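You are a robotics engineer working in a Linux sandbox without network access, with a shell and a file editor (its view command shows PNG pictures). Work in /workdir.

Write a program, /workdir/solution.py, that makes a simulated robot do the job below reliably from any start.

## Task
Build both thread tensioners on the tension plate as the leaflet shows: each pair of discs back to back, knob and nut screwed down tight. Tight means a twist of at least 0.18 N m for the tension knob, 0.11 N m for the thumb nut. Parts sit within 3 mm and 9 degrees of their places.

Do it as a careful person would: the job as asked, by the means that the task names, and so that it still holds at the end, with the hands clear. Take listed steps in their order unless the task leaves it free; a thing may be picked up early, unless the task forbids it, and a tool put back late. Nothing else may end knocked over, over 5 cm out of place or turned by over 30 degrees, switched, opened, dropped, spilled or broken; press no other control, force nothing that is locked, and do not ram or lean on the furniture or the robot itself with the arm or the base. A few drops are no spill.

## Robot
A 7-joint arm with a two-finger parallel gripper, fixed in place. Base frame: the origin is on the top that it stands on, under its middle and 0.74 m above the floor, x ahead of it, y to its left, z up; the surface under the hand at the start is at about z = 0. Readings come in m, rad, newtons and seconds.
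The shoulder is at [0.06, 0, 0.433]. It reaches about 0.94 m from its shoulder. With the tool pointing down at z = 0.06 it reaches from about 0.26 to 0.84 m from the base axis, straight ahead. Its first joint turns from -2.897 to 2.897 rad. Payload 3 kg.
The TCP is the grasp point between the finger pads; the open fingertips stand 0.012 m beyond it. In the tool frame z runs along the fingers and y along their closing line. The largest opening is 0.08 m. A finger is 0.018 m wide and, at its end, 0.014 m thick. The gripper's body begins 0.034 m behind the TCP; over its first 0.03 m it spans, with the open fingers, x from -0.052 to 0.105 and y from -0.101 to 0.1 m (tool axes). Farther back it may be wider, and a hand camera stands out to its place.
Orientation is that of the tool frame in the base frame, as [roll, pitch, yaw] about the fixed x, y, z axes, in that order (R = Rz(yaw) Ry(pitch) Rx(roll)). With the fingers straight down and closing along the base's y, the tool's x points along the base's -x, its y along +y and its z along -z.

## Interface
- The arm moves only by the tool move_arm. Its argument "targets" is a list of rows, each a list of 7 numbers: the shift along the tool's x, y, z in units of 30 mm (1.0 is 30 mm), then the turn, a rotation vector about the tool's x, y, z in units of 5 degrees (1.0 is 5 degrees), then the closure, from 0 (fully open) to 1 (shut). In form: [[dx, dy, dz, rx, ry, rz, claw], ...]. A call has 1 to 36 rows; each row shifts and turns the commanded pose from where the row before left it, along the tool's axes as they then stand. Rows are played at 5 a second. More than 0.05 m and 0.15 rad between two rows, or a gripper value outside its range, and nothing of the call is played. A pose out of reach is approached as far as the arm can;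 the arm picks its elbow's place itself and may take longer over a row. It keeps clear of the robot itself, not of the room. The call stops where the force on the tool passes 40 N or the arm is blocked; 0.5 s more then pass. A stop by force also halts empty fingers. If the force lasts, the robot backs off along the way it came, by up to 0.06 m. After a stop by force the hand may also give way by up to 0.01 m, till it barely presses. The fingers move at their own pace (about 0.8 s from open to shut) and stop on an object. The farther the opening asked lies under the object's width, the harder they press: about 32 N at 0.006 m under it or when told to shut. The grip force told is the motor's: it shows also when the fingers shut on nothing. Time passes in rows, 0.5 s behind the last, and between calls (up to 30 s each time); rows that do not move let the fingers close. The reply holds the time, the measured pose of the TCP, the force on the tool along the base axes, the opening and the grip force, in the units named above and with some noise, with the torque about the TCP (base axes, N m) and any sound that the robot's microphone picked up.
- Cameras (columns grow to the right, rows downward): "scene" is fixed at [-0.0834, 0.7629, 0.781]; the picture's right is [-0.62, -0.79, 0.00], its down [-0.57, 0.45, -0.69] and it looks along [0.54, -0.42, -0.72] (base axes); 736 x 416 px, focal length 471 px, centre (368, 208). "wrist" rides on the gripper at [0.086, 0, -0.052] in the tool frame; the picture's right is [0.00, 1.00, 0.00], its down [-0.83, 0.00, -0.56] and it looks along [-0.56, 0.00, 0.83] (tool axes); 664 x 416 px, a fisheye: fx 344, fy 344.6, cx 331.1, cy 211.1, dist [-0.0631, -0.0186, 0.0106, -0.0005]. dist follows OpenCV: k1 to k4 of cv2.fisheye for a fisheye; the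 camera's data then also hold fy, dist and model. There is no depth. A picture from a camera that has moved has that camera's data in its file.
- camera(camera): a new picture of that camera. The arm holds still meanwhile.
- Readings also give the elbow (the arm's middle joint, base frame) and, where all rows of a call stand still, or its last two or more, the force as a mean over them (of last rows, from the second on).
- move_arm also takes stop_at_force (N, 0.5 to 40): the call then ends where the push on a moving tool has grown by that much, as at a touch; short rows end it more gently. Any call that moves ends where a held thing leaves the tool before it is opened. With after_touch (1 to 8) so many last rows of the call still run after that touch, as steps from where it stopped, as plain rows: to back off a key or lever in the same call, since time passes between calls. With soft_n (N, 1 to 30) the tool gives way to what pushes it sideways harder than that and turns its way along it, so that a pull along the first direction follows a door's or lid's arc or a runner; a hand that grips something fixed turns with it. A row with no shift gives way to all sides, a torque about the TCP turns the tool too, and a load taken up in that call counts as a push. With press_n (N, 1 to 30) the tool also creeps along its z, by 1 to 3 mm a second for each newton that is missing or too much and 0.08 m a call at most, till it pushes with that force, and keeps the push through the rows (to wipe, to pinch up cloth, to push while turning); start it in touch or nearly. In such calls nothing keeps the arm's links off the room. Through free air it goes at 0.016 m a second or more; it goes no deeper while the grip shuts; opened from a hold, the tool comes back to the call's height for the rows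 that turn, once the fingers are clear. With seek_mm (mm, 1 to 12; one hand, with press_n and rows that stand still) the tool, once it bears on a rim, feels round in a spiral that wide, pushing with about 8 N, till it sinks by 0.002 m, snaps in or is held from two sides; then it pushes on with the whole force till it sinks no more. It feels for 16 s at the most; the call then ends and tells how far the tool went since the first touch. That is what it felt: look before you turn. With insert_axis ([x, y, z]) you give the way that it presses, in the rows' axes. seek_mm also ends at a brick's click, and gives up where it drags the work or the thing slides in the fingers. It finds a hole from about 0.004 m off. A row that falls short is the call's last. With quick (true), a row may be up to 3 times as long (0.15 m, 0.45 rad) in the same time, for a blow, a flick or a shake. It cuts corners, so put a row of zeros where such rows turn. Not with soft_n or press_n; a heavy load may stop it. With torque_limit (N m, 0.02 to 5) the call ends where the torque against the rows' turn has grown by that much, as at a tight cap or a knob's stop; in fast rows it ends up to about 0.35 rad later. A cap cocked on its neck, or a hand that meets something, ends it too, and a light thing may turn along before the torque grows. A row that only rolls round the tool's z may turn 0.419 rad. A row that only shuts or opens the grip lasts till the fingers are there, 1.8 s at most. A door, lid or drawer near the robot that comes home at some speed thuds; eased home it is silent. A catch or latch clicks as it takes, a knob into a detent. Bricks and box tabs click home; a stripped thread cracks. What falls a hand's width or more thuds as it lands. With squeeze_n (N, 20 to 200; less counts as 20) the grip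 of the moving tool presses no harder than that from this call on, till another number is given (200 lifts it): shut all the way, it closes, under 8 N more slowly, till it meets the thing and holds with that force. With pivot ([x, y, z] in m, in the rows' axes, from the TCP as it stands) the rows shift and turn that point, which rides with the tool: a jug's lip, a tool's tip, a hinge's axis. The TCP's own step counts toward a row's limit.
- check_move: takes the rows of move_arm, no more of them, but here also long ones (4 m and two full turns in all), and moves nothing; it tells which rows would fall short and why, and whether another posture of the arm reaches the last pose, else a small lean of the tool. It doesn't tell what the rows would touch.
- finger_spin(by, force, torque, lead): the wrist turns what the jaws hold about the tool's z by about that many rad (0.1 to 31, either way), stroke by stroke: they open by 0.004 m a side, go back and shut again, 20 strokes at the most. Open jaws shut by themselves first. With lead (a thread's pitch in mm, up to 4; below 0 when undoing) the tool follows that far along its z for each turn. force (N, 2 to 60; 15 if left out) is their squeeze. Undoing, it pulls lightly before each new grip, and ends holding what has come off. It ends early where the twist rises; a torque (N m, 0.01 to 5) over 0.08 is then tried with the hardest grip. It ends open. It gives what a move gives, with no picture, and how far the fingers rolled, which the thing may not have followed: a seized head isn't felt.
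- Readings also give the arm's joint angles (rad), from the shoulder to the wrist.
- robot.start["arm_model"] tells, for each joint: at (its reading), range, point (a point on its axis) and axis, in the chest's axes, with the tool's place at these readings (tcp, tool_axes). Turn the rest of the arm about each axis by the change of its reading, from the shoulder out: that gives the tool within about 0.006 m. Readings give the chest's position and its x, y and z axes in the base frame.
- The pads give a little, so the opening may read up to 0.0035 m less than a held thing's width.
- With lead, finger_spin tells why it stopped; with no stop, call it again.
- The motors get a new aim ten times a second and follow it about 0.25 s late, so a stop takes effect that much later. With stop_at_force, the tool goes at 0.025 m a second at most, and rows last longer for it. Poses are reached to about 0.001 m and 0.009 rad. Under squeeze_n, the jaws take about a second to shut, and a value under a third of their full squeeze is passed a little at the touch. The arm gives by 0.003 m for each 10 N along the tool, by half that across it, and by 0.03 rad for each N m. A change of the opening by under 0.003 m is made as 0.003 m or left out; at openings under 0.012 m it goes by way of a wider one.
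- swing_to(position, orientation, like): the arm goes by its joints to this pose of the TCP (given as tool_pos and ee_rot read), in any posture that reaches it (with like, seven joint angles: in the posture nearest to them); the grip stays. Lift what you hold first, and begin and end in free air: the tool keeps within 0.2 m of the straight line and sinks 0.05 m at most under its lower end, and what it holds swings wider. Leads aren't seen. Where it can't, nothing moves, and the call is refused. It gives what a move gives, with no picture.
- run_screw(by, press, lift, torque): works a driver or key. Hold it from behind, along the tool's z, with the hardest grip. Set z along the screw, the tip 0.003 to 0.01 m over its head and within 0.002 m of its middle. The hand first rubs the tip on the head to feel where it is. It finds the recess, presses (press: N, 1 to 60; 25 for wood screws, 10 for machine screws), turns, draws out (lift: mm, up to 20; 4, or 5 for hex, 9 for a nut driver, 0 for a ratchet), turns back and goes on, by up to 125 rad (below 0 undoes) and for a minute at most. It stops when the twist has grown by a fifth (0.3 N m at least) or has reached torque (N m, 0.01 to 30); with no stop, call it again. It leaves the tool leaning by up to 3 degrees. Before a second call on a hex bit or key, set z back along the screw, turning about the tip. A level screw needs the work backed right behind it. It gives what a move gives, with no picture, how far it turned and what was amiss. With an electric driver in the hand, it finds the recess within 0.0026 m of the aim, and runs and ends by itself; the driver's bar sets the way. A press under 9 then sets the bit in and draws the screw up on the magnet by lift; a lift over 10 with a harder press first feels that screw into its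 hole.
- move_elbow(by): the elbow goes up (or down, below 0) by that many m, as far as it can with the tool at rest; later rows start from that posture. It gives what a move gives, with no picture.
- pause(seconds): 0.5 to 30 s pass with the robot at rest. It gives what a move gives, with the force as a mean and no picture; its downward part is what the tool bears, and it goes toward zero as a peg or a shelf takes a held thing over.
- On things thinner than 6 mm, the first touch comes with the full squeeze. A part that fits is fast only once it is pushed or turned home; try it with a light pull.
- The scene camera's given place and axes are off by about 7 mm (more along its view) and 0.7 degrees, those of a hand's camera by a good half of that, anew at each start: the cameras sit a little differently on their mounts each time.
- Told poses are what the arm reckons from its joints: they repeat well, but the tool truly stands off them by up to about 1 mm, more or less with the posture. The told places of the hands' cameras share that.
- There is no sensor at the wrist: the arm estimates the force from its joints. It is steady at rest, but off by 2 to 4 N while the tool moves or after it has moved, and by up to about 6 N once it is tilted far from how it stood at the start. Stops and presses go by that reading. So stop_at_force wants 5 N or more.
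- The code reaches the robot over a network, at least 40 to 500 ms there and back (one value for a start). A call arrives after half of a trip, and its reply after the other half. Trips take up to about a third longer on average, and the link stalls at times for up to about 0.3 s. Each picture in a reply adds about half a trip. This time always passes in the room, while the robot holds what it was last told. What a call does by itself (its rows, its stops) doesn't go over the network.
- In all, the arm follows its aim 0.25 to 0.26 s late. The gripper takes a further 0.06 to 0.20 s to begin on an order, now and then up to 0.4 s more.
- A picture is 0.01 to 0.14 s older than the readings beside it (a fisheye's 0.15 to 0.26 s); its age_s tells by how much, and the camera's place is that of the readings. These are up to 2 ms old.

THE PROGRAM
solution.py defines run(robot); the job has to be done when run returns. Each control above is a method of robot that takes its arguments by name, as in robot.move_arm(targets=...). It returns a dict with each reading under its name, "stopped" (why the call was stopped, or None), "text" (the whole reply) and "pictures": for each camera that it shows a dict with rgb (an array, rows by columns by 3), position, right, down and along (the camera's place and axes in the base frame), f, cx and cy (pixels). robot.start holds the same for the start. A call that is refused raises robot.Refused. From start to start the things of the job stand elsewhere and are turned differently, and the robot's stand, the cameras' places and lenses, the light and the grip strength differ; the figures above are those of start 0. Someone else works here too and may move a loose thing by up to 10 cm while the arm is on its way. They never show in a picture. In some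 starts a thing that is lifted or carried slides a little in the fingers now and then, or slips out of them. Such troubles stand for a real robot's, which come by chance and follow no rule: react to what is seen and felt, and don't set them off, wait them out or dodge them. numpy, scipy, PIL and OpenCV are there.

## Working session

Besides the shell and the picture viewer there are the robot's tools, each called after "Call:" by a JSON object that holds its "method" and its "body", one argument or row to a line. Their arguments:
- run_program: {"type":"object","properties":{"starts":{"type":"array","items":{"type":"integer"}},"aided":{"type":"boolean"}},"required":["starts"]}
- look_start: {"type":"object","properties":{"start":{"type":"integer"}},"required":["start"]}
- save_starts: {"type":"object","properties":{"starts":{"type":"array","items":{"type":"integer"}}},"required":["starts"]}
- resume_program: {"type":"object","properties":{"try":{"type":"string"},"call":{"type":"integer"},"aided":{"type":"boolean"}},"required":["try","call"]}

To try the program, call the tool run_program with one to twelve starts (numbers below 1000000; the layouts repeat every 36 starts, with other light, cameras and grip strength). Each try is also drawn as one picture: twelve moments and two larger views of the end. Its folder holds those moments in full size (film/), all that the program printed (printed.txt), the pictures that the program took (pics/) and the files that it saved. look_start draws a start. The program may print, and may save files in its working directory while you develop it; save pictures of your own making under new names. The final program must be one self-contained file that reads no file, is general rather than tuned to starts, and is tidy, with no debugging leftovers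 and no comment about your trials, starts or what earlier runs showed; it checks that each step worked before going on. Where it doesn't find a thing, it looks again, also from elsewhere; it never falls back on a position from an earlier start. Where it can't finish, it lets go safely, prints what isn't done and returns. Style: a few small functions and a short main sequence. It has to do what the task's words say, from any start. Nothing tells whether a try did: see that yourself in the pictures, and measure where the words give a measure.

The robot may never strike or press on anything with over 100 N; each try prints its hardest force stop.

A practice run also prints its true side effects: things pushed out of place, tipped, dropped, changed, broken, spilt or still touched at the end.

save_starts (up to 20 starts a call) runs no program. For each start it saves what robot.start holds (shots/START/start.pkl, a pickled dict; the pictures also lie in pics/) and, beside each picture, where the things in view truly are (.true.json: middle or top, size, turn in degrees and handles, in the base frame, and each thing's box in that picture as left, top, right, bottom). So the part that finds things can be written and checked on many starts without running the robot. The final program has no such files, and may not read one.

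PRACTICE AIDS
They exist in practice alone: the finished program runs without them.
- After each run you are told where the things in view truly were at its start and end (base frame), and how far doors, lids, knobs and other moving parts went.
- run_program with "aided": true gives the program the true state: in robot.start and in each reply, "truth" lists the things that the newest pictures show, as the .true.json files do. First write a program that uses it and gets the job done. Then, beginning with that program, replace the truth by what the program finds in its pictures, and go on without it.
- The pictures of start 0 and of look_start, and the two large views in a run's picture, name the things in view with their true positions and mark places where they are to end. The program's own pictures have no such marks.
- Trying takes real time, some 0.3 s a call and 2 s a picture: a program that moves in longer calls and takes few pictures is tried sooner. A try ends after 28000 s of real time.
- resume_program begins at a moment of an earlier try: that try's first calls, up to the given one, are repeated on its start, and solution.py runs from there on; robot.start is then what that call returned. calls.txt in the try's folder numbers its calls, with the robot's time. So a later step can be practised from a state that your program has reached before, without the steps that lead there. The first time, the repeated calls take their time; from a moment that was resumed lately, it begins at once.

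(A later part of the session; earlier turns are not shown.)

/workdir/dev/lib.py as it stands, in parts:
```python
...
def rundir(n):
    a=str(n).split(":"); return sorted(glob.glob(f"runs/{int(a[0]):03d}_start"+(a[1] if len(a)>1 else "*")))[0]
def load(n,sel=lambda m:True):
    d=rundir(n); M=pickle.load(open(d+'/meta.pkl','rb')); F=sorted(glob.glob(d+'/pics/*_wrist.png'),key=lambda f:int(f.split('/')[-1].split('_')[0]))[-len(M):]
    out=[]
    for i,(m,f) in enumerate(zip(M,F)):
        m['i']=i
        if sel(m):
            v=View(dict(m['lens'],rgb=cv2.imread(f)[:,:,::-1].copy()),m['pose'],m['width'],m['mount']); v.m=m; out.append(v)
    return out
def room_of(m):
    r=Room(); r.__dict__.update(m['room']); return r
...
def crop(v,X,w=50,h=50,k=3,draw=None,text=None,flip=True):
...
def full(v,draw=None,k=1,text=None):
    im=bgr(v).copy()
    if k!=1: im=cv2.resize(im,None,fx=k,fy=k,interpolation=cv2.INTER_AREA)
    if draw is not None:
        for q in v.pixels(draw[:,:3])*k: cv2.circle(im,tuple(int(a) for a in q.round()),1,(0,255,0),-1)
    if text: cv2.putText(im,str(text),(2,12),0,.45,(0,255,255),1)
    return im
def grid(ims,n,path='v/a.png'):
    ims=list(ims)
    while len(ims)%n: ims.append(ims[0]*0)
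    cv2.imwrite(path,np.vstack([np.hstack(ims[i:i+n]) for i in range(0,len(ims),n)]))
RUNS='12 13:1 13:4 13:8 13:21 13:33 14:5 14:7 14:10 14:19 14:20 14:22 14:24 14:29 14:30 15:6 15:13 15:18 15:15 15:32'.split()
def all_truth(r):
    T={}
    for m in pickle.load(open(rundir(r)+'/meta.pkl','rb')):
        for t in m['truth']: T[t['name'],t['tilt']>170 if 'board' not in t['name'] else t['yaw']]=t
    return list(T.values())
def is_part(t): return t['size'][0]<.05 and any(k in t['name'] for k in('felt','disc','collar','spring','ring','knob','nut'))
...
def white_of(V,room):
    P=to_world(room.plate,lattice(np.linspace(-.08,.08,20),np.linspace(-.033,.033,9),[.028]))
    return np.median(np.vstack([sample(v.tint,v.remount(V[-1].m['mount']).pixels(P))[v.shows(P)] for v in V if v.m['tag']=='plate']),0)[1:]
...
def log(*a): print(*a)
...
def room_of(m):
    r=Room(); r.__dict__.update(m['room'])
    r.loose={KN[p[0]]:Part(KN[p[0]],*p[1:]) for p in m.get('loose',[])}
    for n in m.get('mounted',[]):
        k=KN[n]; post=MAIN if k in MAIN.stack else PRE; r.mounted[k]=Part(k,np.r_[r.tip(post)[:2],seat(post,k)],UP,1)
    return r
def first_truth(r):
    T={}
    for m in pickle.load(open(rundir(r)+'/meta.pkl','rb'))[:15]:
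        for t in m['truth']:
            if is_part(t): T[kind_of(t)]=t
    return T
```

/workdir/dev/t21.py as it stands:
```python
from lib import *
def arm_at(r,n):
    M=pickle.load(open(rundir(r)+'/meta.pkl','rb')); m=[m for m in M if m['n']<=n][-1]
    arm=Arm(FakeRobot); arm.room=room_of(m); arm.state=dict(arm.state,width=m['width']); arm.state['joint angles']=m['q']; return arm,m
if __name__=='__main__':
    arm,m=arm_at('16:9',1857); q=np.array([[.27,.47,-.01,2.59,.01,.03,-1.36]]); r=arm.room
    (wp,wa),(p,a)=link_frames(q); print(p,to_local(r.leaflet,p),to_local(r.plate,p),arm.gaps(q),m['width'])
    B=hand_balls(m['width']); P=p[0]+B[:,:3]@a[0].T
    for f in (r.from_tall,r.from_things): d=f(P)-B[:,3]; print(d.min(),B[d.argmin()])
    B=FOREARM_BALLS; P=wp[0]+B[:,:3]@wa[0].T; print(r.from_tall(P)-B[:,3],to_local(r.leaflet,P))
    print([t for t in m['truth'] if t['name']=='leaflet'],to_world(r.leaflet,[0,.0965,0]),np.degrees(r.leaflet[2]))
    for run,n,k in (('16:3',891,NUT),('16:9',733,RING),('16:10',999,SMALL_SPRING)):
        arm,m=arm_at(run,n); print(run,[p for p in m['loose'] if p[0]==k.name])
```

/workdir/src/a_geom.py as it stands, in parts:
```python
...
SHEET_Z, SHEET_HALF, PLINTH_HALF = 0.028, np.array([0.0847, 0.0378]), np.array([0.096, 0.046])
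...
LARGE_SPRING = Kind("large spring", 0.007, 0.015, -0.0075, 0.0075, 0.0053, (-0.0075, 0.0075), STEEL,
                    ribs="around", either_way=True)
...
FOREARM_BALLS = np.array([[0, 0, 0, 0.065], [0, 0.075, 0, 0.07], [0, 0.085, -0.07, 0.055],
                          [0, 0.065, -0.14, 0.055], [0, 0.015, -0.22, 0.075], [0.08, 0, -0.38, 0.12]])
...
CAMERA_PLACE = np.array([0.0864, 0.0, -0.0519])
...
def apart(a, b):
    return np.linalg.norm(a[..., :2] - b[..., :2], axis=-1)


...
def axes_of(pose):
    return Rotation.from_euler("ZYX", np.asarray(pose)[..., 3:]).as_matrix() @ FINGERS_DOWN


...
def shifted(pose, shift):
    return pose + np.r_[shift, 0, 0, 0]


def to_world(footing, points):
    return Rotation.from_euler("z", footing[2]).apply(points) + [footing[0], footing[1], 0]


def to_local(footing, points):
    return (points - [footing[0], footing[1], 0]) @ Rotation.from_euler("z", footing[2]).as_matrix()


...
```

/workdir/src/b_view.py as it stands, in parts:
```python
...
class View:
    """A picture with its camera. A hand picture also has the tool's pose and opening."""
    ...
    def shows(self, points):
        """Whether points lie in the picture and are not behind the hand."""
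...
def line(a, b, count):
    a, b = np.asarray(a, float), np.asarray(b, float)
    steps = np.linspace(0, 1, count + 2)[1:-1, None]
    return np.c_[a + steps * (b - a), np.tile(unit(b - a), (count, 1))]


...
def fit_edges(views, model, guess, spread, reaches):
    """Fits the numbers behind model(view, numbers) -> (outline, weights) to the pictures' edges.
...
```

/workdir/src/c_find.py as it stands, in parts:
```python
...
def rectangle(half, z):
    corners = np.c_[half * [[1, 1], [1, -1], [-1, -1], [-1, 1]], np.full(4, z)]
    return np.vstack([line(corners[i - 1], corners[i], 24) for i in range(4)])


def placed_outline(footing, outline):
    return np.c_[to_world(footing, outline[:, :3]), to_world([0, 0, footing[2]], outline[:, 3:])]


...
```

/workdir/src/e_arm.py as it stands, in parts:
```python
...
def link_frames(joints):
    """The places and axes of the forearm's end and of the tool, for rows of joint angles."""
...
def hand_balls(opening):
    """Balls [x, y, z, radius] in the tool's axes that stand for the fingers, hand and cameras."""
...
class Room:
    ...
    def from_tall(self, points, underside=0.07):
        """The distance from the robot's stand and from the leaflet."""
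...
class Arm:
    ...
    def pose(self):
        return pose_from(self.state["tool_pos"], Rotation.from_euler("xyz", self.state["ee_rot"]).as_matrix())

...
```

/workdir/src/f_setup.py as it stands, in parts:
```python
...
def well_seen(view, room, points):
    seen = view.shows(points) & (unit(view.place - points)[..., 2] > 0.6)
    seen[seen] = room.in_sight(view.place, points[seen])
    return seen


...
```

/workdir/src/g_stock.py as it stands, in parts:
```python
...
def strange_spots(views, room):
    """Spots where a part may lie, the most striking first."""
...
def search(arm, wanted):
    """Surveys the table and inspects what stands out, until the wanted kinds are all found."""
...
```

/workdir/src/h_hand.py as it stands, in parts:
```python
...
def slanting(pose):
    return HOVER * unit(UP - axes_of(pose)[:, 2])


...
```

```bash
cd /workdir && for s in 22 19; do echo == $s; grep -E "TROUBLE|TOUCH|POKE|DOWN|refus|STAGED|hold|true in hand.*spring|inspect.*spring 0.[4-9]" runs/017_start$s/log.txt | grep -v "changed by as much" | cut -c1-170 | tail -n +1 | head -60; done
```

```text
== 22
 115    194 inspect [0.812, 0.287, 0.012] large spring 0.5 tilt 91 [30, 31, 32, 33] ('large coil spring', [-0.6, 0.8, 0.1], 90)
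 121    205 inspect [0.613, 0.164, 0.012] small spring 0.62 tilt 0 [34, 35] ('small coil spring', [0.3, 0.2, 0.0], 0)
 251    513 hold [-3.09  0.5   9.38] [-0.  0. -1.] 0.0328 27.0 [0.34 0.03 0.02 1.28 0.58 0.  ]
 268    539 STAGED scale ring [0.4  0.28 0.01] [0. 0. 1.]
 339    696 hold [-0.56 -0.03  6.32] [ 0. -0. -1.] 0.0194 26.7 [ 0.3  -0.13  0.03 -2.36  0.    0.  ]
 353    714 POKE [0. 0. 0.] True [ 0.24 -0.81 -0.83] [-1.5, 0.8, 1.1] 0.0194
 360    722 POKE [ 0.92 -0.92  0.  ] True [ 0.44 -0.61 -0.53] [0.3, 0.4, 0.6] 0.0194
 386    759 hold [-0.02 -0.87  7.35] [ 0. -0. -1.] 0.035 26.6 [ 0.33  0.    0.02 -0.79  0.    0.  ]
 412    801 hold [0.11 0.14 6.54] [ 0.  0. -1.] 0.035 26.9 [ 0.63  0.27  0.03  0.78 -0.   -0.  ]
 426    818 POKE [0. 0. 0.] True [ 0.6  -0.63 -1.65] [-4.2, 0.5, 1.8] 0.035
 433    827 POKE [1.25 0.34 0.  ] True [ 2.1   0.27 -0.65] [-1.7, -1.1, 2.0] 0.035
 455    858 hold [-0.14 -0.26  6.2 ] [ 0.34 -0.   -0.94] 0.0196 27.4 [ 0.25 -0.05  0.03 -0.    0.35  0.  ]
 485    900 hold [-3.29 -0.12  8.75] [-0.86 -0.09 -0.5 ] 0.0134 27.1 [0.81 0.29 0.02 2.48 0.54 0.  ]
 488    904    true in hand large coil spring [-0.16  0.43 -0.57] 91 pic 109
 493    911    true in hand large coil spring [-0.35 -0.57 -0.68] 91 pic 110
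 509    942 inspect [0.432, 0.382, 0.007] large spring 0.52 tilt 88 [111, 112, 113, 114] ('large coil spring', [-0.3, 0.6, 0.2], 90)
 509    942 STAGED large spring [0.43 0.38 0.01] [0.68 0.73 0.04]
 519    963 hold [-5.77 -0.06  7.23] [-0.7  -0.01 -0.71] 0.0134 26.9 [0.43 0.38 0.02 0.82 0.75 0.  ]
 522    967    true in hand large coil spring [ 0.57 -0.29  0.77] 90 pic 116
 526    975    true in hand large coil spring [0.02 0.57 0.11] 178 pic 117
 544   1003 hold [0.24 0.07 8.69] [-0.  0. -1.] 0.0325 27.2 [ 0.4   0.28  0.01 -2.36  0.    0.  ]
 558   1020 POKE [0. 0. 0.] True [ 0.4   0.59 -0.5 ] [-1.5, -0.4, 1.0] 0.0325
 578   1051 hold [0.12 0.02 6.04] [-0. -0. -1.] 0.029 27.1 [ 0.21 -0.14  0.03 -2.88  0.   -0.  ]
 611   1185 hold [-0.56  0.78  7.47] [ 0.  0. -1.] 0.0251 27.0 [ 0.73  0.27  0.02  0.78 -0.   -0.  ]
 638   1224 hold [-0.28  0.02  6.22] [ 0.17  0.   -0.98] 0.0246 26.9 [0.26 0.02 0.03 0.52 0.17 0.  ]
 662   1260 TOUCHED [-0.07 -0.19 18.28] [-0.1, 0.8, 2.0]
 662   1260 TROUBLE the fingers met something at the small spring
 705   1340 inspect [0.613, 0.164, 0.012] small spring 0.61 tilt 0 [145, 146] ('small coil spring', [0.0, 0.1, 0.1], 0)
 718   1359 hold [0.06 0.41 5.44] [ 0.  0. -1.] 0.0108 26.9 [ 0.61  0.16  0.02 -2.88  0.   -0.  ]
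 721   1363    true in hand small coil spring [ 0.1  -0.27  0.36] 0 pic 148
 726   1368    true in hand small coil spring [-0.85  0.2   0.16] 0 pic 149
 747   1398 hold [ 0.07 -0.07  6.01] [-0. -0. -1.] 0.0235 27.2 [ 0.61  0.4   0.02 -2.36  0.    0.  ]
== 19
  91    141 inspect [0.773, 0.41, 0.012] large spring 0.7 tilt 0 [25, 26] ('large coil spring', [-0.5, 0.6, -0.5], 0)
 133    216 inspect [0.782, 0.396, 0.012] small spring 0.47 tilt 0 [25, 26] ('large coil spring', [-0.5, -1.1, 3.9], 0)
 297    600 hold [-0.83  0.45  5.03] [ 0.  0. -1.] 0.0199 28.2 [ 0.35 -0.18  0.03  0.   -0.    0.  ]
 324    637 hold [-0.21  0.03  7.8 ] [ 0.  0. -1.] 0.0343 28.5 [ 0.42 -0.06  0.02  0.79 -0.   -0.  ]
 353    676 hold [0.01 0.1  6.08] [ 0.  0. -1.] 0.0347 28.1 [ 0.57  0.32  0.03  1.31 -0.   -0.  ]
 385    718 hold [ 0.24 -0.95  5.96] [ 0.  0. -1.] 0.0203 27.8 [ 0.33 -0.08  0.03  0.   -0.    0.  ]
 411    757 hold [-0.1  -0.04  9.57] [ 0.34  0.   -0.94] 0.0137 28.7 [ 0.77  0.41  0.02 -2.61  0.35 -0.  ]
 414    760    true in hand large coil spring [ 0.23 -0.08  0.37] 0 pic 100
 418    767    true in hand large coil spring [ 0.41  0.23 -0.11] 0 pic 101
 443    801 hold [-0.7  -0.43  8.54] [ 0. -0. -1.] 0.032 27.9 [ 0.42 -0.16  0.01 -0.52 -0.    0.  ]
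 471    841 hold [0.17 0.06 5.91] [-0.  0. -1.] 0.0293 28.7 [ 0.27  0.08  0.02 -2.35  0.    0.  ]
 505   1004 hold [ 0.5  -0.35  6.78] [ 0. -0. -1.] 0.025 28.0 [ 0.67  0.33  0.02  0.79 -0.   -0.  ]
 537   1047 hold [0.43 0.85 6.4 ] [ 0. -0. -1.] 0.0246 28.1 [ 0.36 -0.02  0.03  0.79 -0.   -0.  ]
 564   1084 TOUCHED [ 0.09 -0.32  9.62] [-0.4, 0.0, -0.5]
 564   1084 TROUBLE the fingers met something at the small spring
```

```bash
cd /workdir && for s in 21 22 19; do echo == $s; grep -E "inspect" runs/017_start$s/log.txt | sed -E 's/ +/ /g; s/inspect //; s/tension //g; s/coil //g' | cut -c1-120 | awk 'NR>6' | head -20; done; grep -A1 "again small spring" runs/017_start19/log.txt | cut -c1-200
```

```text
== 21
 92 135 [0.441, 0.227, 0.012] thumb nut -0.0239 tilt 91 [27, 28] ('large spring', [-50.9, -11.0, 3.7], 0)
 99 146 [0.343, 0.495, 0.012] knob 0.52 tilt 0 [29, 30] ('knob', [0.3, 0.2, -0.0], 0)
 106 160 [0.659, 0.217, 0.018] small spring 0.46 tilt 88 [17, 18, 31, 32] ('small spring', [0.0, -0.8, 0.6], 90)
 113 171 [0.167, 0.187, 0.012] scale ring 0.84 tilt 0 [33, 34] ('scale ring', [0.0, -0.1, 0.0], 0)
 120 182 [0.137, 0.447, 0.018] large spring -0.01 tilt 0 [35, 36] ('felt washer', [-5.0, 66.7, -5.5], 0)
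 120 182 [0.429, 0.229, 0.012] thumb nut -0.0278 tilt 91 [27, 28] ('large spring', [-89.9, -7.3, 3.8], 0)
 126 193 [0.639, 0.433, 0.012] thumb nut 0.69 tilt 0 [37, 38] ('thumb nut', [-0.6, 0.4, -0.1], 0)
 141 218 [0.655, 0.205, 0.012] small spring 0.47 tilt 89 [39, 40, 41, 42] ('small spring', [-0.0, -0.6, 0.6], 90)
 141 218 [0.305, 0.493, 0.012] large spring 0.13 tilt 87 [19, 20] ('knob', [-34.6, -13.8, 4.0], 0)
 156 249 [0.301, 0.319, 0.012] large spring 0.3 tilt 92 [43, 44, 45, 46] ('large disc', [33.2, -84.5, -10.0], 180)
 156 249 [0.125, 0.351, 0.012] large spring 0.0947 tilt 88 [15, 16] ('felt washer', [-14.4, -39.4, -6.1], 0)
 170 286 [0.395, 0.315, 0.032] large spring 0.31 tilt 0 [47, 48, 49, 50] ('large spring', [-112.9, 76.7, 27.5], 0)
 178 302 [0.737, 0.229, 0.018] large spring 0.0486 tilt 0 [51, 52] ('small disc', [71.0, -1.9, -1.5], 180)
 185 315 [0.571, 0.221, 0.018] large spring 0.0177 tilt 86 [53, 54] ('large spring', [54.1, -4.3, -1.0], 0)
 185 315 [0.185, 0.169, 0.012] large spring 0.33 tilt 0 [33, 34] ('scale ring', [9.6, -5.7, 1.5], 0)
 198 345 [0.473, 0.315, 0.032] large spring 0.41 tilt 0 [55, 56, 57, 58] ('large spring', [-36.5, 78.0, 27.4], 0)
 206 365 [0.301, 0.305, 0.012] large spring 0.3 tilt 93 [43, 44, 59, 60] ('large disc', [33.4, -85.3, -10.0], 180)
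 213 379 [0.671, 0.299, 0.018] large spring -0.0178 tilt 0 [61, 62] ('peg board', [2.7, 34.0, 3.4], 0)
 220 401 [0.383, 0.319, 0.032] large spring 0.34 tilt 0 [47, 48, 63, 64] ('large disc', [107.3, -84.0, 18.5], 180)
 220 401 [0.307, 0.481, 0.012] large spring 0.13 tilt 87 [19, 20] ('knob', [-34.7, -13.8, 3.9], 0)
== 22
 100 164 [0.218, -0.131, 0.018] knob 0.64 tilt 0 [28, 29] ('knob', [0.4, 0.5, 0.0], 0)
 115 194 [0.812, 0.287, 0.012] large spring 0.5 tilt 91 [30, 31, 32, 33] ('large spring', [-0.6, 0.8, 0.1], 90)
 121 205 [0.613, 0.164, 0.012] small spring 0.62 tilt 0 [34, 35] ('small spring', [0.3, 0.2, 0.0], 0)
 127 215 [0.538, 0.378, 0.012] thumb nut 0.29 tilt 0 [36, 37] ('thumb nut', [-0.4, 0.9, -0.0], 0)
 127 215 [0.784, 0.313, 0.018] scale ring 0.0603 tilt 20 [30, 31] ('large spring', [-12.2, 31.3, 11.0], 90)
 140 246 [0.333, 0.04, 0.012] scale ring 0.62 tilt 33 [38, 39, 40, 41] ('scale ring', [-0.2, 0.2, 0.9], 36)
 140 246 [0.548, 0.371, 0.012] thumb nut 0.29 tilt 0 [36, 37] ('thumb nut', [-0.3, 0.9, -0.0], 0)
 140 246 [0.548, 0.385, 0.012] thumb nut 0.29 tilt 0 [36, 37] ('thumb nut', [-0.4, 0.9, -0.0], 0)
 147 262 [0.486, 0.077, 0.032] thumb nut 0.33 tilt 90 [42, 43] ('scale ring', [139.8, 26.4, 24.7], 36)
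 153 274 [0.688, 0.318, 0.018] thumb nut -0.0116 tilt 180 [44, 45] ('peg board', [-25.2, 25.3, 4.9], 0)
 159 287 [0.412, 0.014, 0.012] thumb nut 0.16 tilt 93 [46, 47] ('scale ring', [78.1, -10.5, -3.1], 36)
 159 287 [0.537, 0.365, 0.012] thumb nut 0.29 tilt 0 [36, 37] ('thumb nut', [-0.4, 0.9, -0.0], 0)
 166 303 [0.736, 0.395, 0.018] thumb nut 0.0699 tilt 88 [48, 49] ('peg board', [49.3, 110.2, -0.4], 0)
 166 303 [0.815, 0.304, 0.012] thumb nut 0.28 tilt 85 [30, 31] ('large spring', [1.8, 5.9, 4.4], 90)
 172 316 [0.58, 0.183, 0.012] thumb nut 0.35 tilt 91 [50, 51] ('small spring', [-31.7, 18.7, -0.2], 0)
 178 328 [0.536, 0.13, 0.032] thumb nut 0.32 tilt 90 [52, 53] ('small spring', [-72.3, -45.7, 27.7], 0)
 178 328 [0.589, 0.174, 0.012] thumb nut 0.35 tilt 91 [50, 51] ('small spring', [-31.7, 18.7, -0.1], 0)
 178 328 [0.477, 0.068, 0.032] thumb nut 0.29 tilt 180 [42, 43] ('scale ring', [149.9, 28.2, 22.0], 36)
 186 356 [0.534, 0.201, 0.012] thumb nut 0.16 tilt 91 [54, 55] ('small spring', [-79.0, 17.3, 27.8], 0)
 186 356 [0.821, 0.276, 0.012] thumb nut 0.25 tilt 92 [30, 31] ('large spring', [0.5, -1.5, 4.9], 90)
== 19
 98 153 [0.33, -0.086, 0.018] pressure collar 0.85 tilt 0 [27, 28] ('pressure collar', [-0.5, 0.4, 0.0], 0)
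 104 161 [0.264, 0.089, 0.012] knob 0.61 tilt 0 [29, 30] ('knob', [-0.1, -0.2, -0.0], 0)
 110 170 [0.41, -0.156, 0.012] scale ring 0.73 tilt 0 [31, 32] ('scale ring', [-0.3, 0.8, 0.1], 0)
 125 196 [0.558, 0.195, 0.012] small spring 0.36 tilt 90 [33, 34, 35, 36] ('small spring', [0.5, 1.2, -0.4], 90)
 133 216 [0.565, 0.186, 0.012] small spring 0.35 tilt 91 [33, 34, 37, 38] ('small spring', [0.5, 1.2, -0.5], 90)
 133 216 [0.751, 0.376, 0.012] thumb nut 0.14 tilt 76 [25, 26] ('large spring', [-33.4, -32.1, 2.8], 0)
 133 216 [0.782, 0.396, 0.012] small spring 0.47 tilt 0 [25, 26] ('large spring', [-0.5, -1.1, 3.9], 0)
 140 235 [0.711, 0.117, 0.012] thumb nut 0.61 tilt 0 [39, 40] ('thumb nut', [0.5, -0.1, 0.0], 0)
 146 244 [0.717, 0.376, 0.018] small spring 0.0593 tilt 0 [41, 42] ('small disc', [40.6, 56.1, -5.0], 180)
 152 256 [0.484, 0.075, 0.032] small spring 0.34 tilt 90 [43, 44] ('small spring', [-80.5, -117.3, 27.5], 90)
 152 256 [0.744, 0.366, 0.012] small spring 0.0321 tilt 97 [41, 42] ('large spring', [-26.2, -43.4, 5.5], 0)
 165 288 [0.536, 0.13, 0.032] small spring 0.31 tilt 0 [45, 46, 47, 48] ('small spring', [-26.5, -64.3, 34.0], 90)
 173 308 [0.695, 0.032, 0.012] small spring 0.32 tilt 87 [49, 50] ('thumb nut', [-27.7, -94.2, -3.5], 0)
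 181 324 [0.3, -0.148, 0.018] small spring 0.0057 tilt 0 [51, 52] ('felt washer', [-63.2, 31.8, -1.0], 0)
 181 324 [0.731, 0.126, 0.012] small spring 0.26 tilt 82 [39, 40] ('thumb nut', [3.3, -1.7, -3.5], 0)
 196 359 [0.592, 0.17, 0.012] small spring 0.36 tilt 93 [53, 54, 55, 56] ('small spring', [23.2, -12.4, -0.5], 90)
 204 379 [0.578, 0.179, 0.012] small spring 0.33 tilt 94 [53, 54, 57, 58] ('small spring', [23.9, -11.7, -0.6], 90)
 204 379 [0.705, 0.022, 0.012] small spring 0.25 tilt 89 [49, 50] ('thumb nut', [-26.2, -93.7, -3.6], 0)
 217 411 [0.471, 0.025, 0.032] small spring 0.34 tilt 89 [59, 60, 61, 62] ('large disc', [49.5, 83.2, 16.4], 180)
 224 438 [0.575, 0.131, 0.032] small spring 0.29 tilt 86 [45, 46, 63, 64] ('small spring', [10.6, -60.4, 27.5], 90)
 562   1080 again small spring [ 0.1  -0.14  0.  ] 0.24 0.36 119
 564   1084   stopped move_arm stopped in row 2: the force on the tool changed by as much as was asked; the commanded pose now lies on the row's line, as far along as the tool got
```

```bash
cd /workdir && python3 - <<'E'
import sys; sys.path.insert(0,'dev')
from lib import *
ims=[]
for r,idx,X in (('17:22',[36,37],[.538,.378,.009]),('17:19',[33,34,35,36],[.56,.192,.006]),('17:21',[39,40],[.655,.21,.006])):
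    ims+=[crop(v,X,75,75,2,text=f"{r} {v.m['i']}") for v in load(r,lambda m:m['i'] in idx)]
V=load('17:21',lambda m:'overview' in m['stack'] and m['i']<20); X=np.array([.505,.237,.008])
room=room_of(load('17:21',lambda m:m['i']==20)[0].m)
ims+=[crop(v,X,75,75,2,text=f"21 {v.m['i']} {well_seen(v,room,X[None])}") for v in V if v.shows(X)][:4]
S=strange_spots(V,room); print(len(S),np.flatnonzero(apart(S,X)<.015)[:5]); print(first_truth('17:21')[LARGE_SPRING])
grid(ims,4)
E
```

```text
3399 []
{'name': 'large coil spring', 'centre': [0.44, 0.227, 0.008], 'size': [0.014, 0.014, 0.015], 'yaw': 45.0, 'tilt': 0, 'foot_top_z': [0.0, 0.015]}
```

View /workdir/v/a.png

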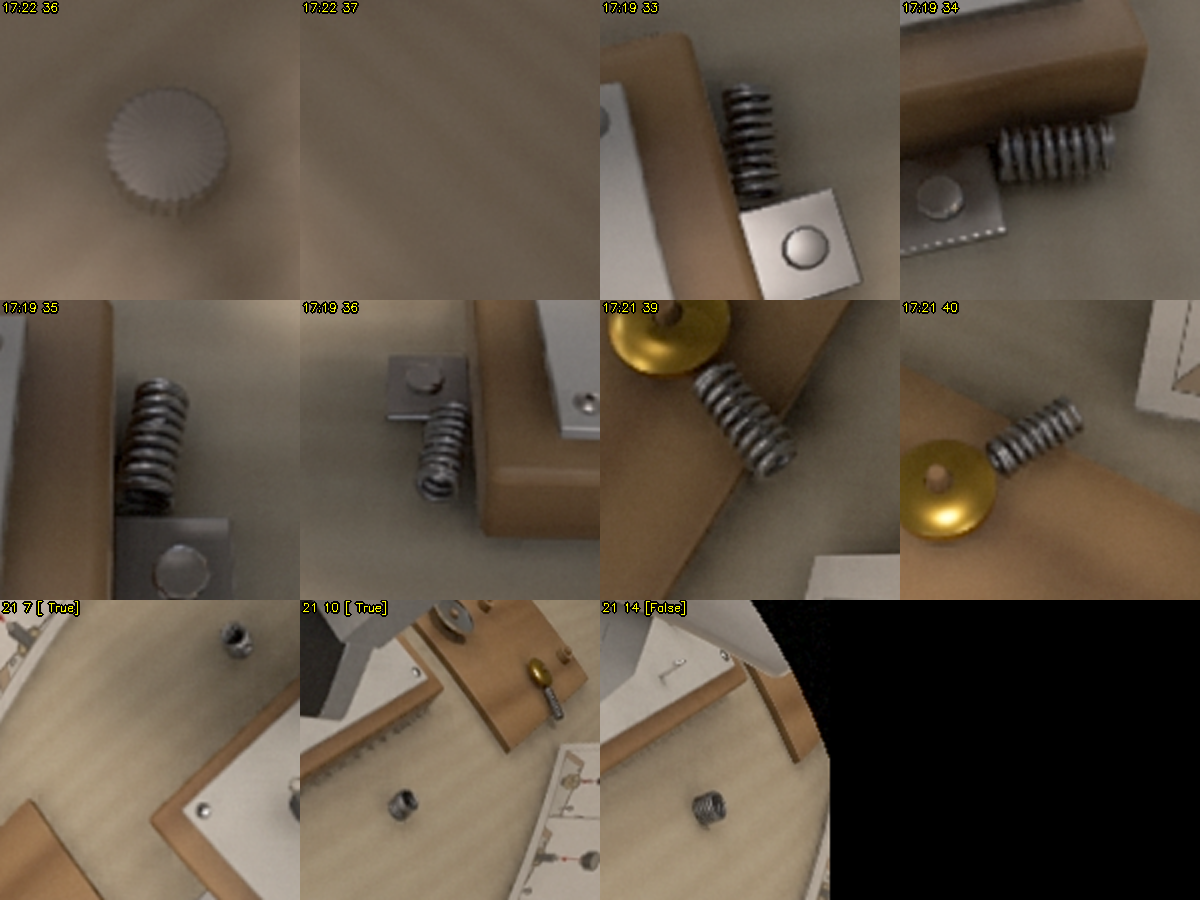

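```bash
cd /workdir && grep -B6 -A1 "TOUCHED" runs/017_start22/log.txt | cut -c1-160; python3 - <<'E'
import sys; sys.path.insert(0,'dev')
from t21 import *
ims=[]
for r,n,dz in (('17:22',662,.01828),('17:19',564,.00962)):
    arm,m=arm_at(r,n); room=arm.room; V=load(r,lambda x:x['n']==m['n']); ims.append(full(V[0])[::-1,::-1])
    t=[t for t in m['truth'] if t['name']=='small coil spring'][0]
    print(m['pose'],np.degrees(m['pose'][3:]),m['width'],t,to_local(room.plate,np.array(t['centre'])),np.degrees(room.plate[2]), to_local(room.leaflet,np.array(t['centre'])))
    P=shifted(m['pose'],-slanting(m['pose'])*(1-dz/slanting(m['pose'])[2])); B=hand_balls(m['width']); pts=P[:3]+B[:,:3]@axes_of(P).T
    for f in (room.from_tall,room.from_floor,room.from_things): d=f(pts)-B[:,3]; print(d.min(),B[d.argmin()],to_local(room.plate,pts[d.argmin()]))
    (wp,wa),_=link_frames(np.array([m['q']])); B=FOREARM_BALLS; Q=wp[0]+B[:,:3]@wa[0].T+P[:3]-m['pose'][:3]; print(room.from_tall(Q)-B[:,3])
    print([t for t in all_truth(r) if t['name']=='leaflet'],to_world(room.leaflet,[0,.0965,0]),np.degrees(room.leaflet[2]))
grid(ims,2)
E
```

```text
 641   1227    true in hand small tension disc [0.31 0.4  0.28] 1 pic 132
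 646   1238    true in hand small tension disc [ 0.31 -0.12  0.69] 0 pic 133
 651   1245 poke [0. 0. 0.] False [-0.03 -0.43 -6.59] [0.0, -0.7, 1.2] 0.0246
 652   1247 down False [  0.27   0.37 -27.19] 0.0 [-1.3, 1.4, -0.1]
 661   1257 again small spring [ 0.83 -0.06  0.  ] 0.63 0.62 135
 662   1260   stopped move_arm stopped in row 7: the force on the tool changed by as much as was asked; the commanded pose now lies on the row's line, as far al
 662   1260 TOUCHED [-0.07 -0.19 18.28] [-0.1, 0.8, 2.0]
 662   1260 TROUBLE the fingers met something at the small spring
[ 0.6113  0.1636  0.0552 -0.0016 -0.002  -0.0016] [-0.0913 -0.1146 -0.0913] 0.0186 {'name': 'small coil spring', 'centre': [0.611, 0.163, 0.012], 'size': [0.011, 0.011, 0.024], 'yaw': 170.0, 'tilt': 0, 'foot_top_z': [0.0, 0.024]} [-0.1218  0.0315  0.012 ] 224.94888610169235 [-0.0676 -0.1531  0.012 ]
0.08092726924510331 [-0.009 -0.09  -0.047  0.013] [-0.0651  0.1012  0.0836]
0.003476112465786635 [ 0.0092 -0.0233  0.012   0.    ] [-0.0995  0.0413  0.0245]
0.008606623665857582 [ 0.095  0.    -0.063  0.027] [-0.0553 -0.0361  0.0993]
[0.1939 0.2535 0.3125 0.3183 0.2683 0.156 ]
[{'name': 'leaflet', 'centre': [0.679, -0.083, 0.133], 'size': [0.42, 0.193, 0.265], 'yaw': -150.0, 'tilt': 0, 'foot_top_z': [0.0, 0.265]}] [ 0.6803 -0.0861  0.    ] 210.71276651244773
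[ 0.5831  0.1804  0.0517 -2.3786  0.002   0.0016] [-136.2833    0.1146    0.0913] 0.0316 {'name': 'small coil spring', 'centre': [0.56, 0.193, 0.006], 'size': [0.011, 0.011, 0.024], 'yaw': 35.0, 'tilt': 90, 'foot_top_z': [-0.002, 0.013]} [-0.1076 -0.0249  0.006 ] 225.27713409800384 [-0.2439 -0.1964  0.006 ]
0.08332970686304227 [ 0.009  0.09  -0.047  0.013] [-0.1214  0.0905  0.0715]
0.008502635188642553 [ 0.     -0.0158  0.012   0.    ] [-0.1154 -0.0154  0.0123]
0.013902441231398749 [-0.046  0.    -0.07   0.008] [-0.0688 -0.001   0.0942]
[0.2072 0.266  0.3053 0.2884 0.2548 0.1512]
[{'name': 'leaflet', 'centre': [0.607, -0.183, 0.133], 'size': [0.42, 0.193, 0.265], 'yaw': -133.0, 'tilt': 0, 'foot_top_z': [0.0, 0.265]}] [ 0.6101 -0.1849  0.    ] 227.33766780413376
```

View /workdir/v/a.png

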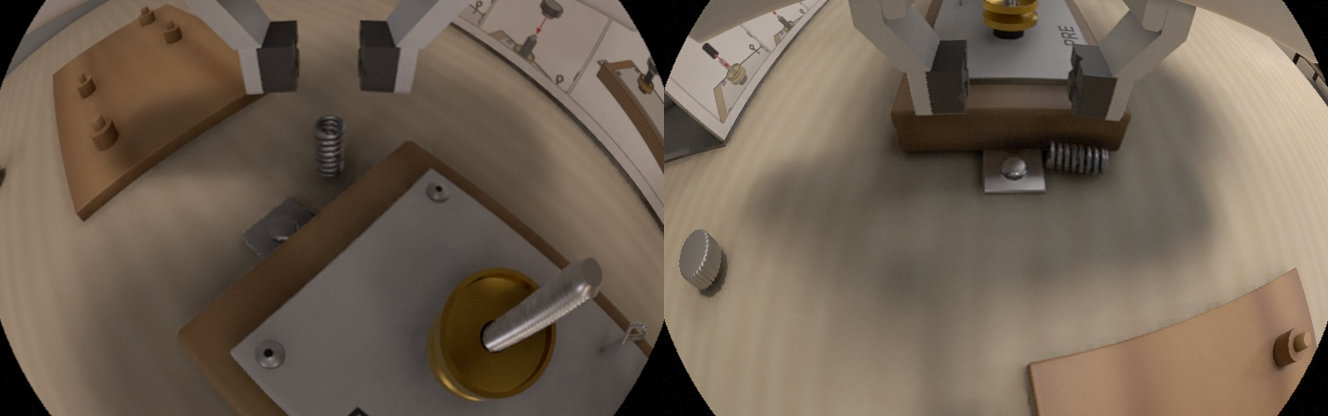

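```bash
cd /workdir && python3 - <<'E'
import sys; sys.path.insert(0,'dev')
from lib import *
ims=[]
C=[]
for s in range(36):
    try: st=pickle.load(open(f'shots/{s}/start.pkl','rb'))
    except Exception as e: continue
    v=View(st['pictures']['scene']); R=Rotation.from_euler('xyz',st['ee_rot']).as_matrix(); p=np.array(st['tool_pos']); c=p+R@CAMERA_PLACE
    e=(v.place-c)@R; C.append((np.linalg.norm(e),s,v,R,p,c,e))
C.sort(key=lambda c:c[0])
for d,s,v,R,p,c,e in C[:8]:
    pts=np.array([[.0864,y,-.052] for y in (-.04,-.02,0,.02,.04)]+[[0,0,0]])@R.T+p
    ims.append(crop(v,c,55,55,3,pts,text=f'{s} {e.round(2)}',flip=False))
grid(ims,4)
E
ls runs/017_start22/film
```

```text
00_0s.png
01_48s.png
02_86s.png
03_150s.png
04_238s.png
05_341s.png
06_546s.png
07_711s.png
08_877s.png
09_1135s.png
10_1330s.png
11_1580s.png
```

View /workdir/v/a.png

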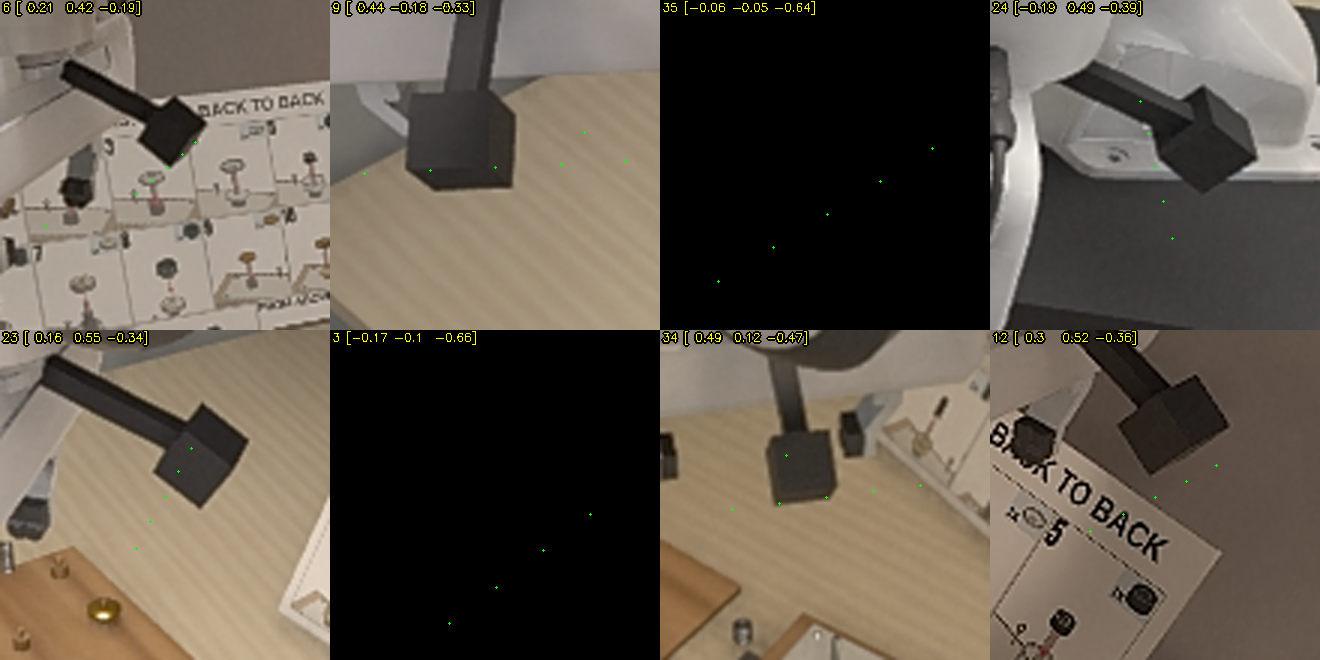

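```bash
cd /workdir && python3 - <<'E'
import sys; sys.path.insert(0,'dev')
from lib import *
print([ (t['name'],t['size'],t['foot_top_z']) for t in all_truth('17:22') if not is_part(t)])
V=load('17:22',lambda m:m['i'] in (135,34,35,145,146,147)); ims=[]
for v in V:
    room=room_of(v.m)
    o=np.vstack([placed_outline(room.plate,rectangle(PLINTH_HALF,z)) for z in (0,.025)])
    B=hand_balls(v.width); B=B[B[:,3]==0]; o=np.vstack([o[:,:3],B[:,:3]@v.tool.T+v.pose[:3]])
    ims.append(crop(v,to_world(room.plate,[-.096,.046,.025]),110,110,2,o,text=v.m['i']))
grid(ims,3)
E
```

```text
[('leaflet', [0.42, 0.193, 0.265], [0.0, 0.265]), ('peg board', [0.2, 0.13, 0.024], [0.0, 0.024]), ('peg board', [0.2, 0.13, 0.024], [0.0, 0.024]), ('yellow patch strip', [0.055, 0.027, 0.018], [0.0, 0.018]), ('purple patch strip', [0.139, 0.027, 0.018], [0.0, 0.018]), ('red patch square', [0.027, 0.027, 0.018], [0.0, 0.018])]
```

View /workdir/v/a.png

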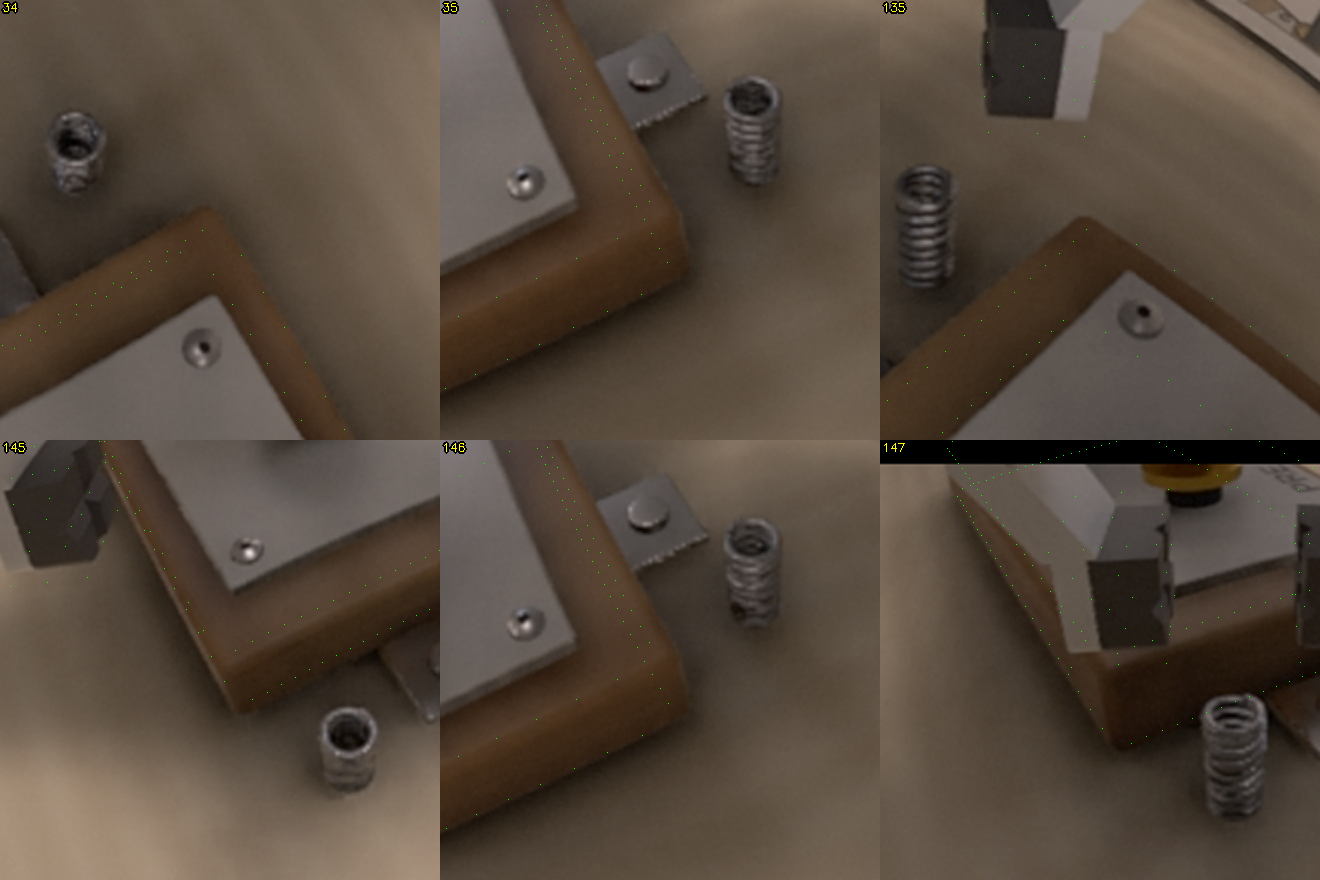

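```bash
cd /workdir && python3 - <<'E'
import sys; sys.path.insert(0,'dev')
from lib import *
ims=[]
for r in ('17:22','17:19','17:4','17:1'):
    V=load(r,lambda m:m['i']>7 and not m['hold']); room=room_of(V[-1].m)
    V=[v for v in V if np.linalg.norm(to_local(room.plate,v.place))<.3][:40]
    def model(v,x):
        e=to_local(room.plate,v.place); P=[];W=[]
        for s,h in ((1,x[0]),(-1,x[1])):
            for a,b in ((-.043,-.014),(.014,.043)):
                P+=[line([s*h,a,0],[s*h,b,0],8),line([s*h,a,x[4]],[s*h,b,x[4]],8)]; W+=[s*e[0]>.11]*8+[s*e[0]<.09]*8
        for s,h in ((1,x[2]),(-1,x[3])):
            P+=[line([-.09,s*h,0],[.09,s*h,0],16),line([-.09,s*h,x[4]],[.09,s*h,x[4]],16)]; W+=[s*e[1]>.06]*16+[s*e[1]<.03]*16
        o=placed_outline(room.plate,np.vstack(P)); return o,np.array(W)&v.shows(o[:,:3])
    print(fit_edges(V,model,[.099,.099,.046,.046,.025],np.full(5,.005),(8,5,3,2)))
for r,idx in (('17:22',[35,146]),('17:19',[33,34,35,36])):
  for v in load(r,lambda m:m['i'] in idx):
    room=room_of(v.m); o=placed_outline(room.plate,np.vstack([rectangle(np.array([.124,.012]),.002),rectangle(np.array([.1,.046]),0)]))
    ims.append(crop(v,to_world(room.plate,[-.11,0,0]),70,70,3,o))
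grid(ims,3)
E
```

```text
(array([0.0994, 0.0997, 0.0476, 0.0474, 0.0226]), np.float64(0.699712539652561))
(array([0.0996, 0.0999, 0.0476, 0.0475, 0.0228]), np.float64(0.6691681185609959))
(array([0.0993, 0.0998, 0.0472, 0.0477, 0.023 ]), np.float64(0.7833317634160142))
(array([0.0994, 0.0996, 0.0474, 0.0474, 0.0224]), np.float64(0.6428471920477651))
```

View /workdir/v/a.png

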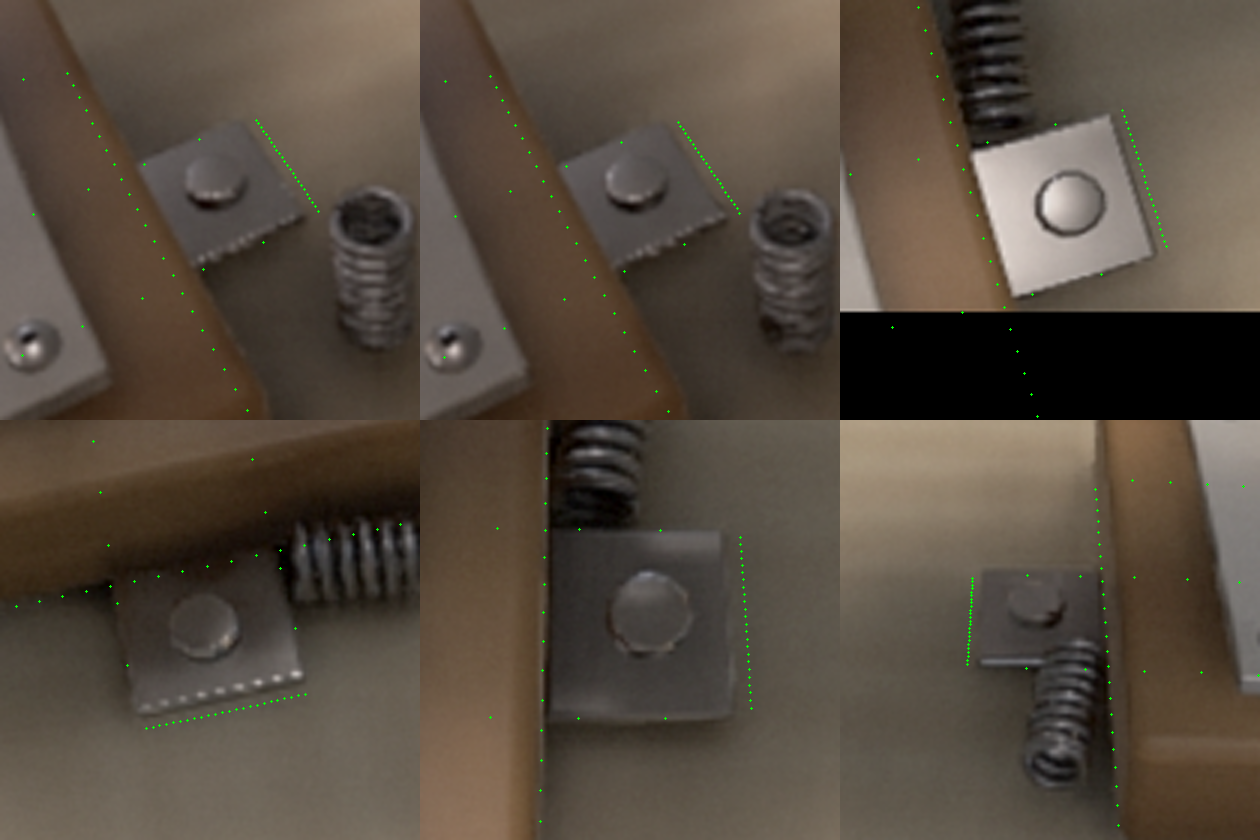

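```bash
cd /workdir && ls /tmp/*.pkl | head -30 | tr '\n' ' '; cat > dev/mkcases.py <<'E'
from lib import *
import re
BB=pickle.load(open('/tmp/boards.pkl','rb'))
def files(r,n): return sorted(glob.glob(rundir(r)+'/pics/*_wrist.png'),key=lambda f:int(f.split('/')[-1].split('_')[0]))[-n:]
def true_at(ms,spot):
    out=None
    for m in ms:
        T=[t for t in m['truth'] if is_part(t) and apart(np.array(t['centre']),spot)<.017]
        if not T: return None
        t=min(T,key=lambda t:apart(np.array(t['centre']),spot))
        if out and t['centre']!=out['centre']: return None
        out=t
    return out
C=[]
def add(r,M,F,idx,spot,room,white,mount=None):
    ms=[M[i] for i in idx]; t=true_at(ms,spot)
    near=[u for m in ms for u in m['truth'] if is_part(u) and apart(np.array(u['centre']),spot)<.04]
    if t is None and near: return
    if t and t['centre'][2]>.045: return
    if any(c['run']==r and apart(c['spot'],spot)<.012 and (c['idx'][:2]==idx[:2] or t is None) for c in C): return
    C.append(dict(run=r,idx=idx,spot=spot,room=room,white=white,true=t,views=[(F[i],M[i]['lens'],M[i]['pose'],M[i]['width'],M[i]['mount'] if mount is None else mount) for i in idx]))
for r in RUNS:
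    M=pickle.load(open(rundir(r)+'/meta.pkl','rb')); F=files(r,len(M)); V=load(r,lambda m:m['tag']=='plate' or m['i']==len(M)-1); room=room_of(M[-1]); room.boards=BB[r]; w=white_of(V,room)
    D={}
    for i,m in enumerate(M):
        if m['tag'][0]=='near': D.setdefault(str(m['tag'][1]),[]).append(i)
    for idx in D.values():
        if len(idx)==2:
            t=M[idx[0]]['tag'][1]; c=np.array(t['centre'] if isinstance(t,dict) else t)
            add(r,M,F,idx,c+[.003,-.002,0],dict(plate=room.plate,leaflet=room.leaflet,rise=room.rise,boards=room.boards),w)
for d in sorted(glob.glob('runs/0*_start*/log.txt')):
    a=re.match(r'runs/(\d+)_start(\d+)',d); r=f'{int(a[1])}:{a[2]}'
    if int(a[1])<16 or not os.path.exists(rundir(r)+'/meta.pkl'): continue
    M=pickle.load(open(rundir(r)+'/meta.pkl','rb')); F=files(r,len(M))
    if not M or not M[0]['truth'] or len(F)<len(M): continue
    for l in open(d):
        a=re.search(r' inspect (\[.*?\]).*tilt \d+ (\[.*?\])',l)
        if a: idx=eval(a[2]); add(r,M,F,idx,np.array(eval(a[1])),M[idx[-1]]['room'],M[idx[-1]]['white'])
pickle.dump(C,open('v/cases.pkl','wb'))
from collections import Counter
print(len(C),Counter((c['true']['name'],round(c['true']['tilt']/45)*45) if c['true'] else None for c in C))
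E
python3 dev/mkcases.py; cp /tmp/boards.pkl /tmp/parts*.pkl v/
```

```text
/tmp/boards.pkl /tmp/parts12.pkl /tmp/parts13:1.pkl /tmp/parts13:21.pkl /tmp/parts13:33.pkl /tmp/parts13:4.pkl /tmp/parts13:8.pkl /tmp/parts14:10.pkl /tmp/parts14:19.pkl /tmp/parts14:20.pkl /tmp/parts14:22.pkl /tmp/parts14:24.pkl /tmp/parts14:29.pkl /tmp/parts14:30.pkl /tmp/parts14:5.pkl /tmp/parts14:7.pkl /tmp/parts15:13.pkl /tmp/parts15:15.pkl /tmp/parts15:18.pkl /tmp/parts15:32.pkl /tmp/parts15:6.pkl 698 Counter({None: 305, ('pressure collar', 0): 36, ('tension knob', 0): 34, ('small tension disc', 180): 32, ('large tension disc', 0): 32, ('small coil spring', 0): 32, ('small tension disc', 0): 32, ('large tension disc', 180): 32, ('felt washer', 0): 32, ('thumb nut', 0): 28, ('large coil spring', 0): 27, ('scale ring', 0): 27, ('small coil spring', 90): 19, ('thumb nut', 90): 15, ('large coil spring', 90): 8, ('tension knob', 90): 4, ('scale ring', 45): 3})
```

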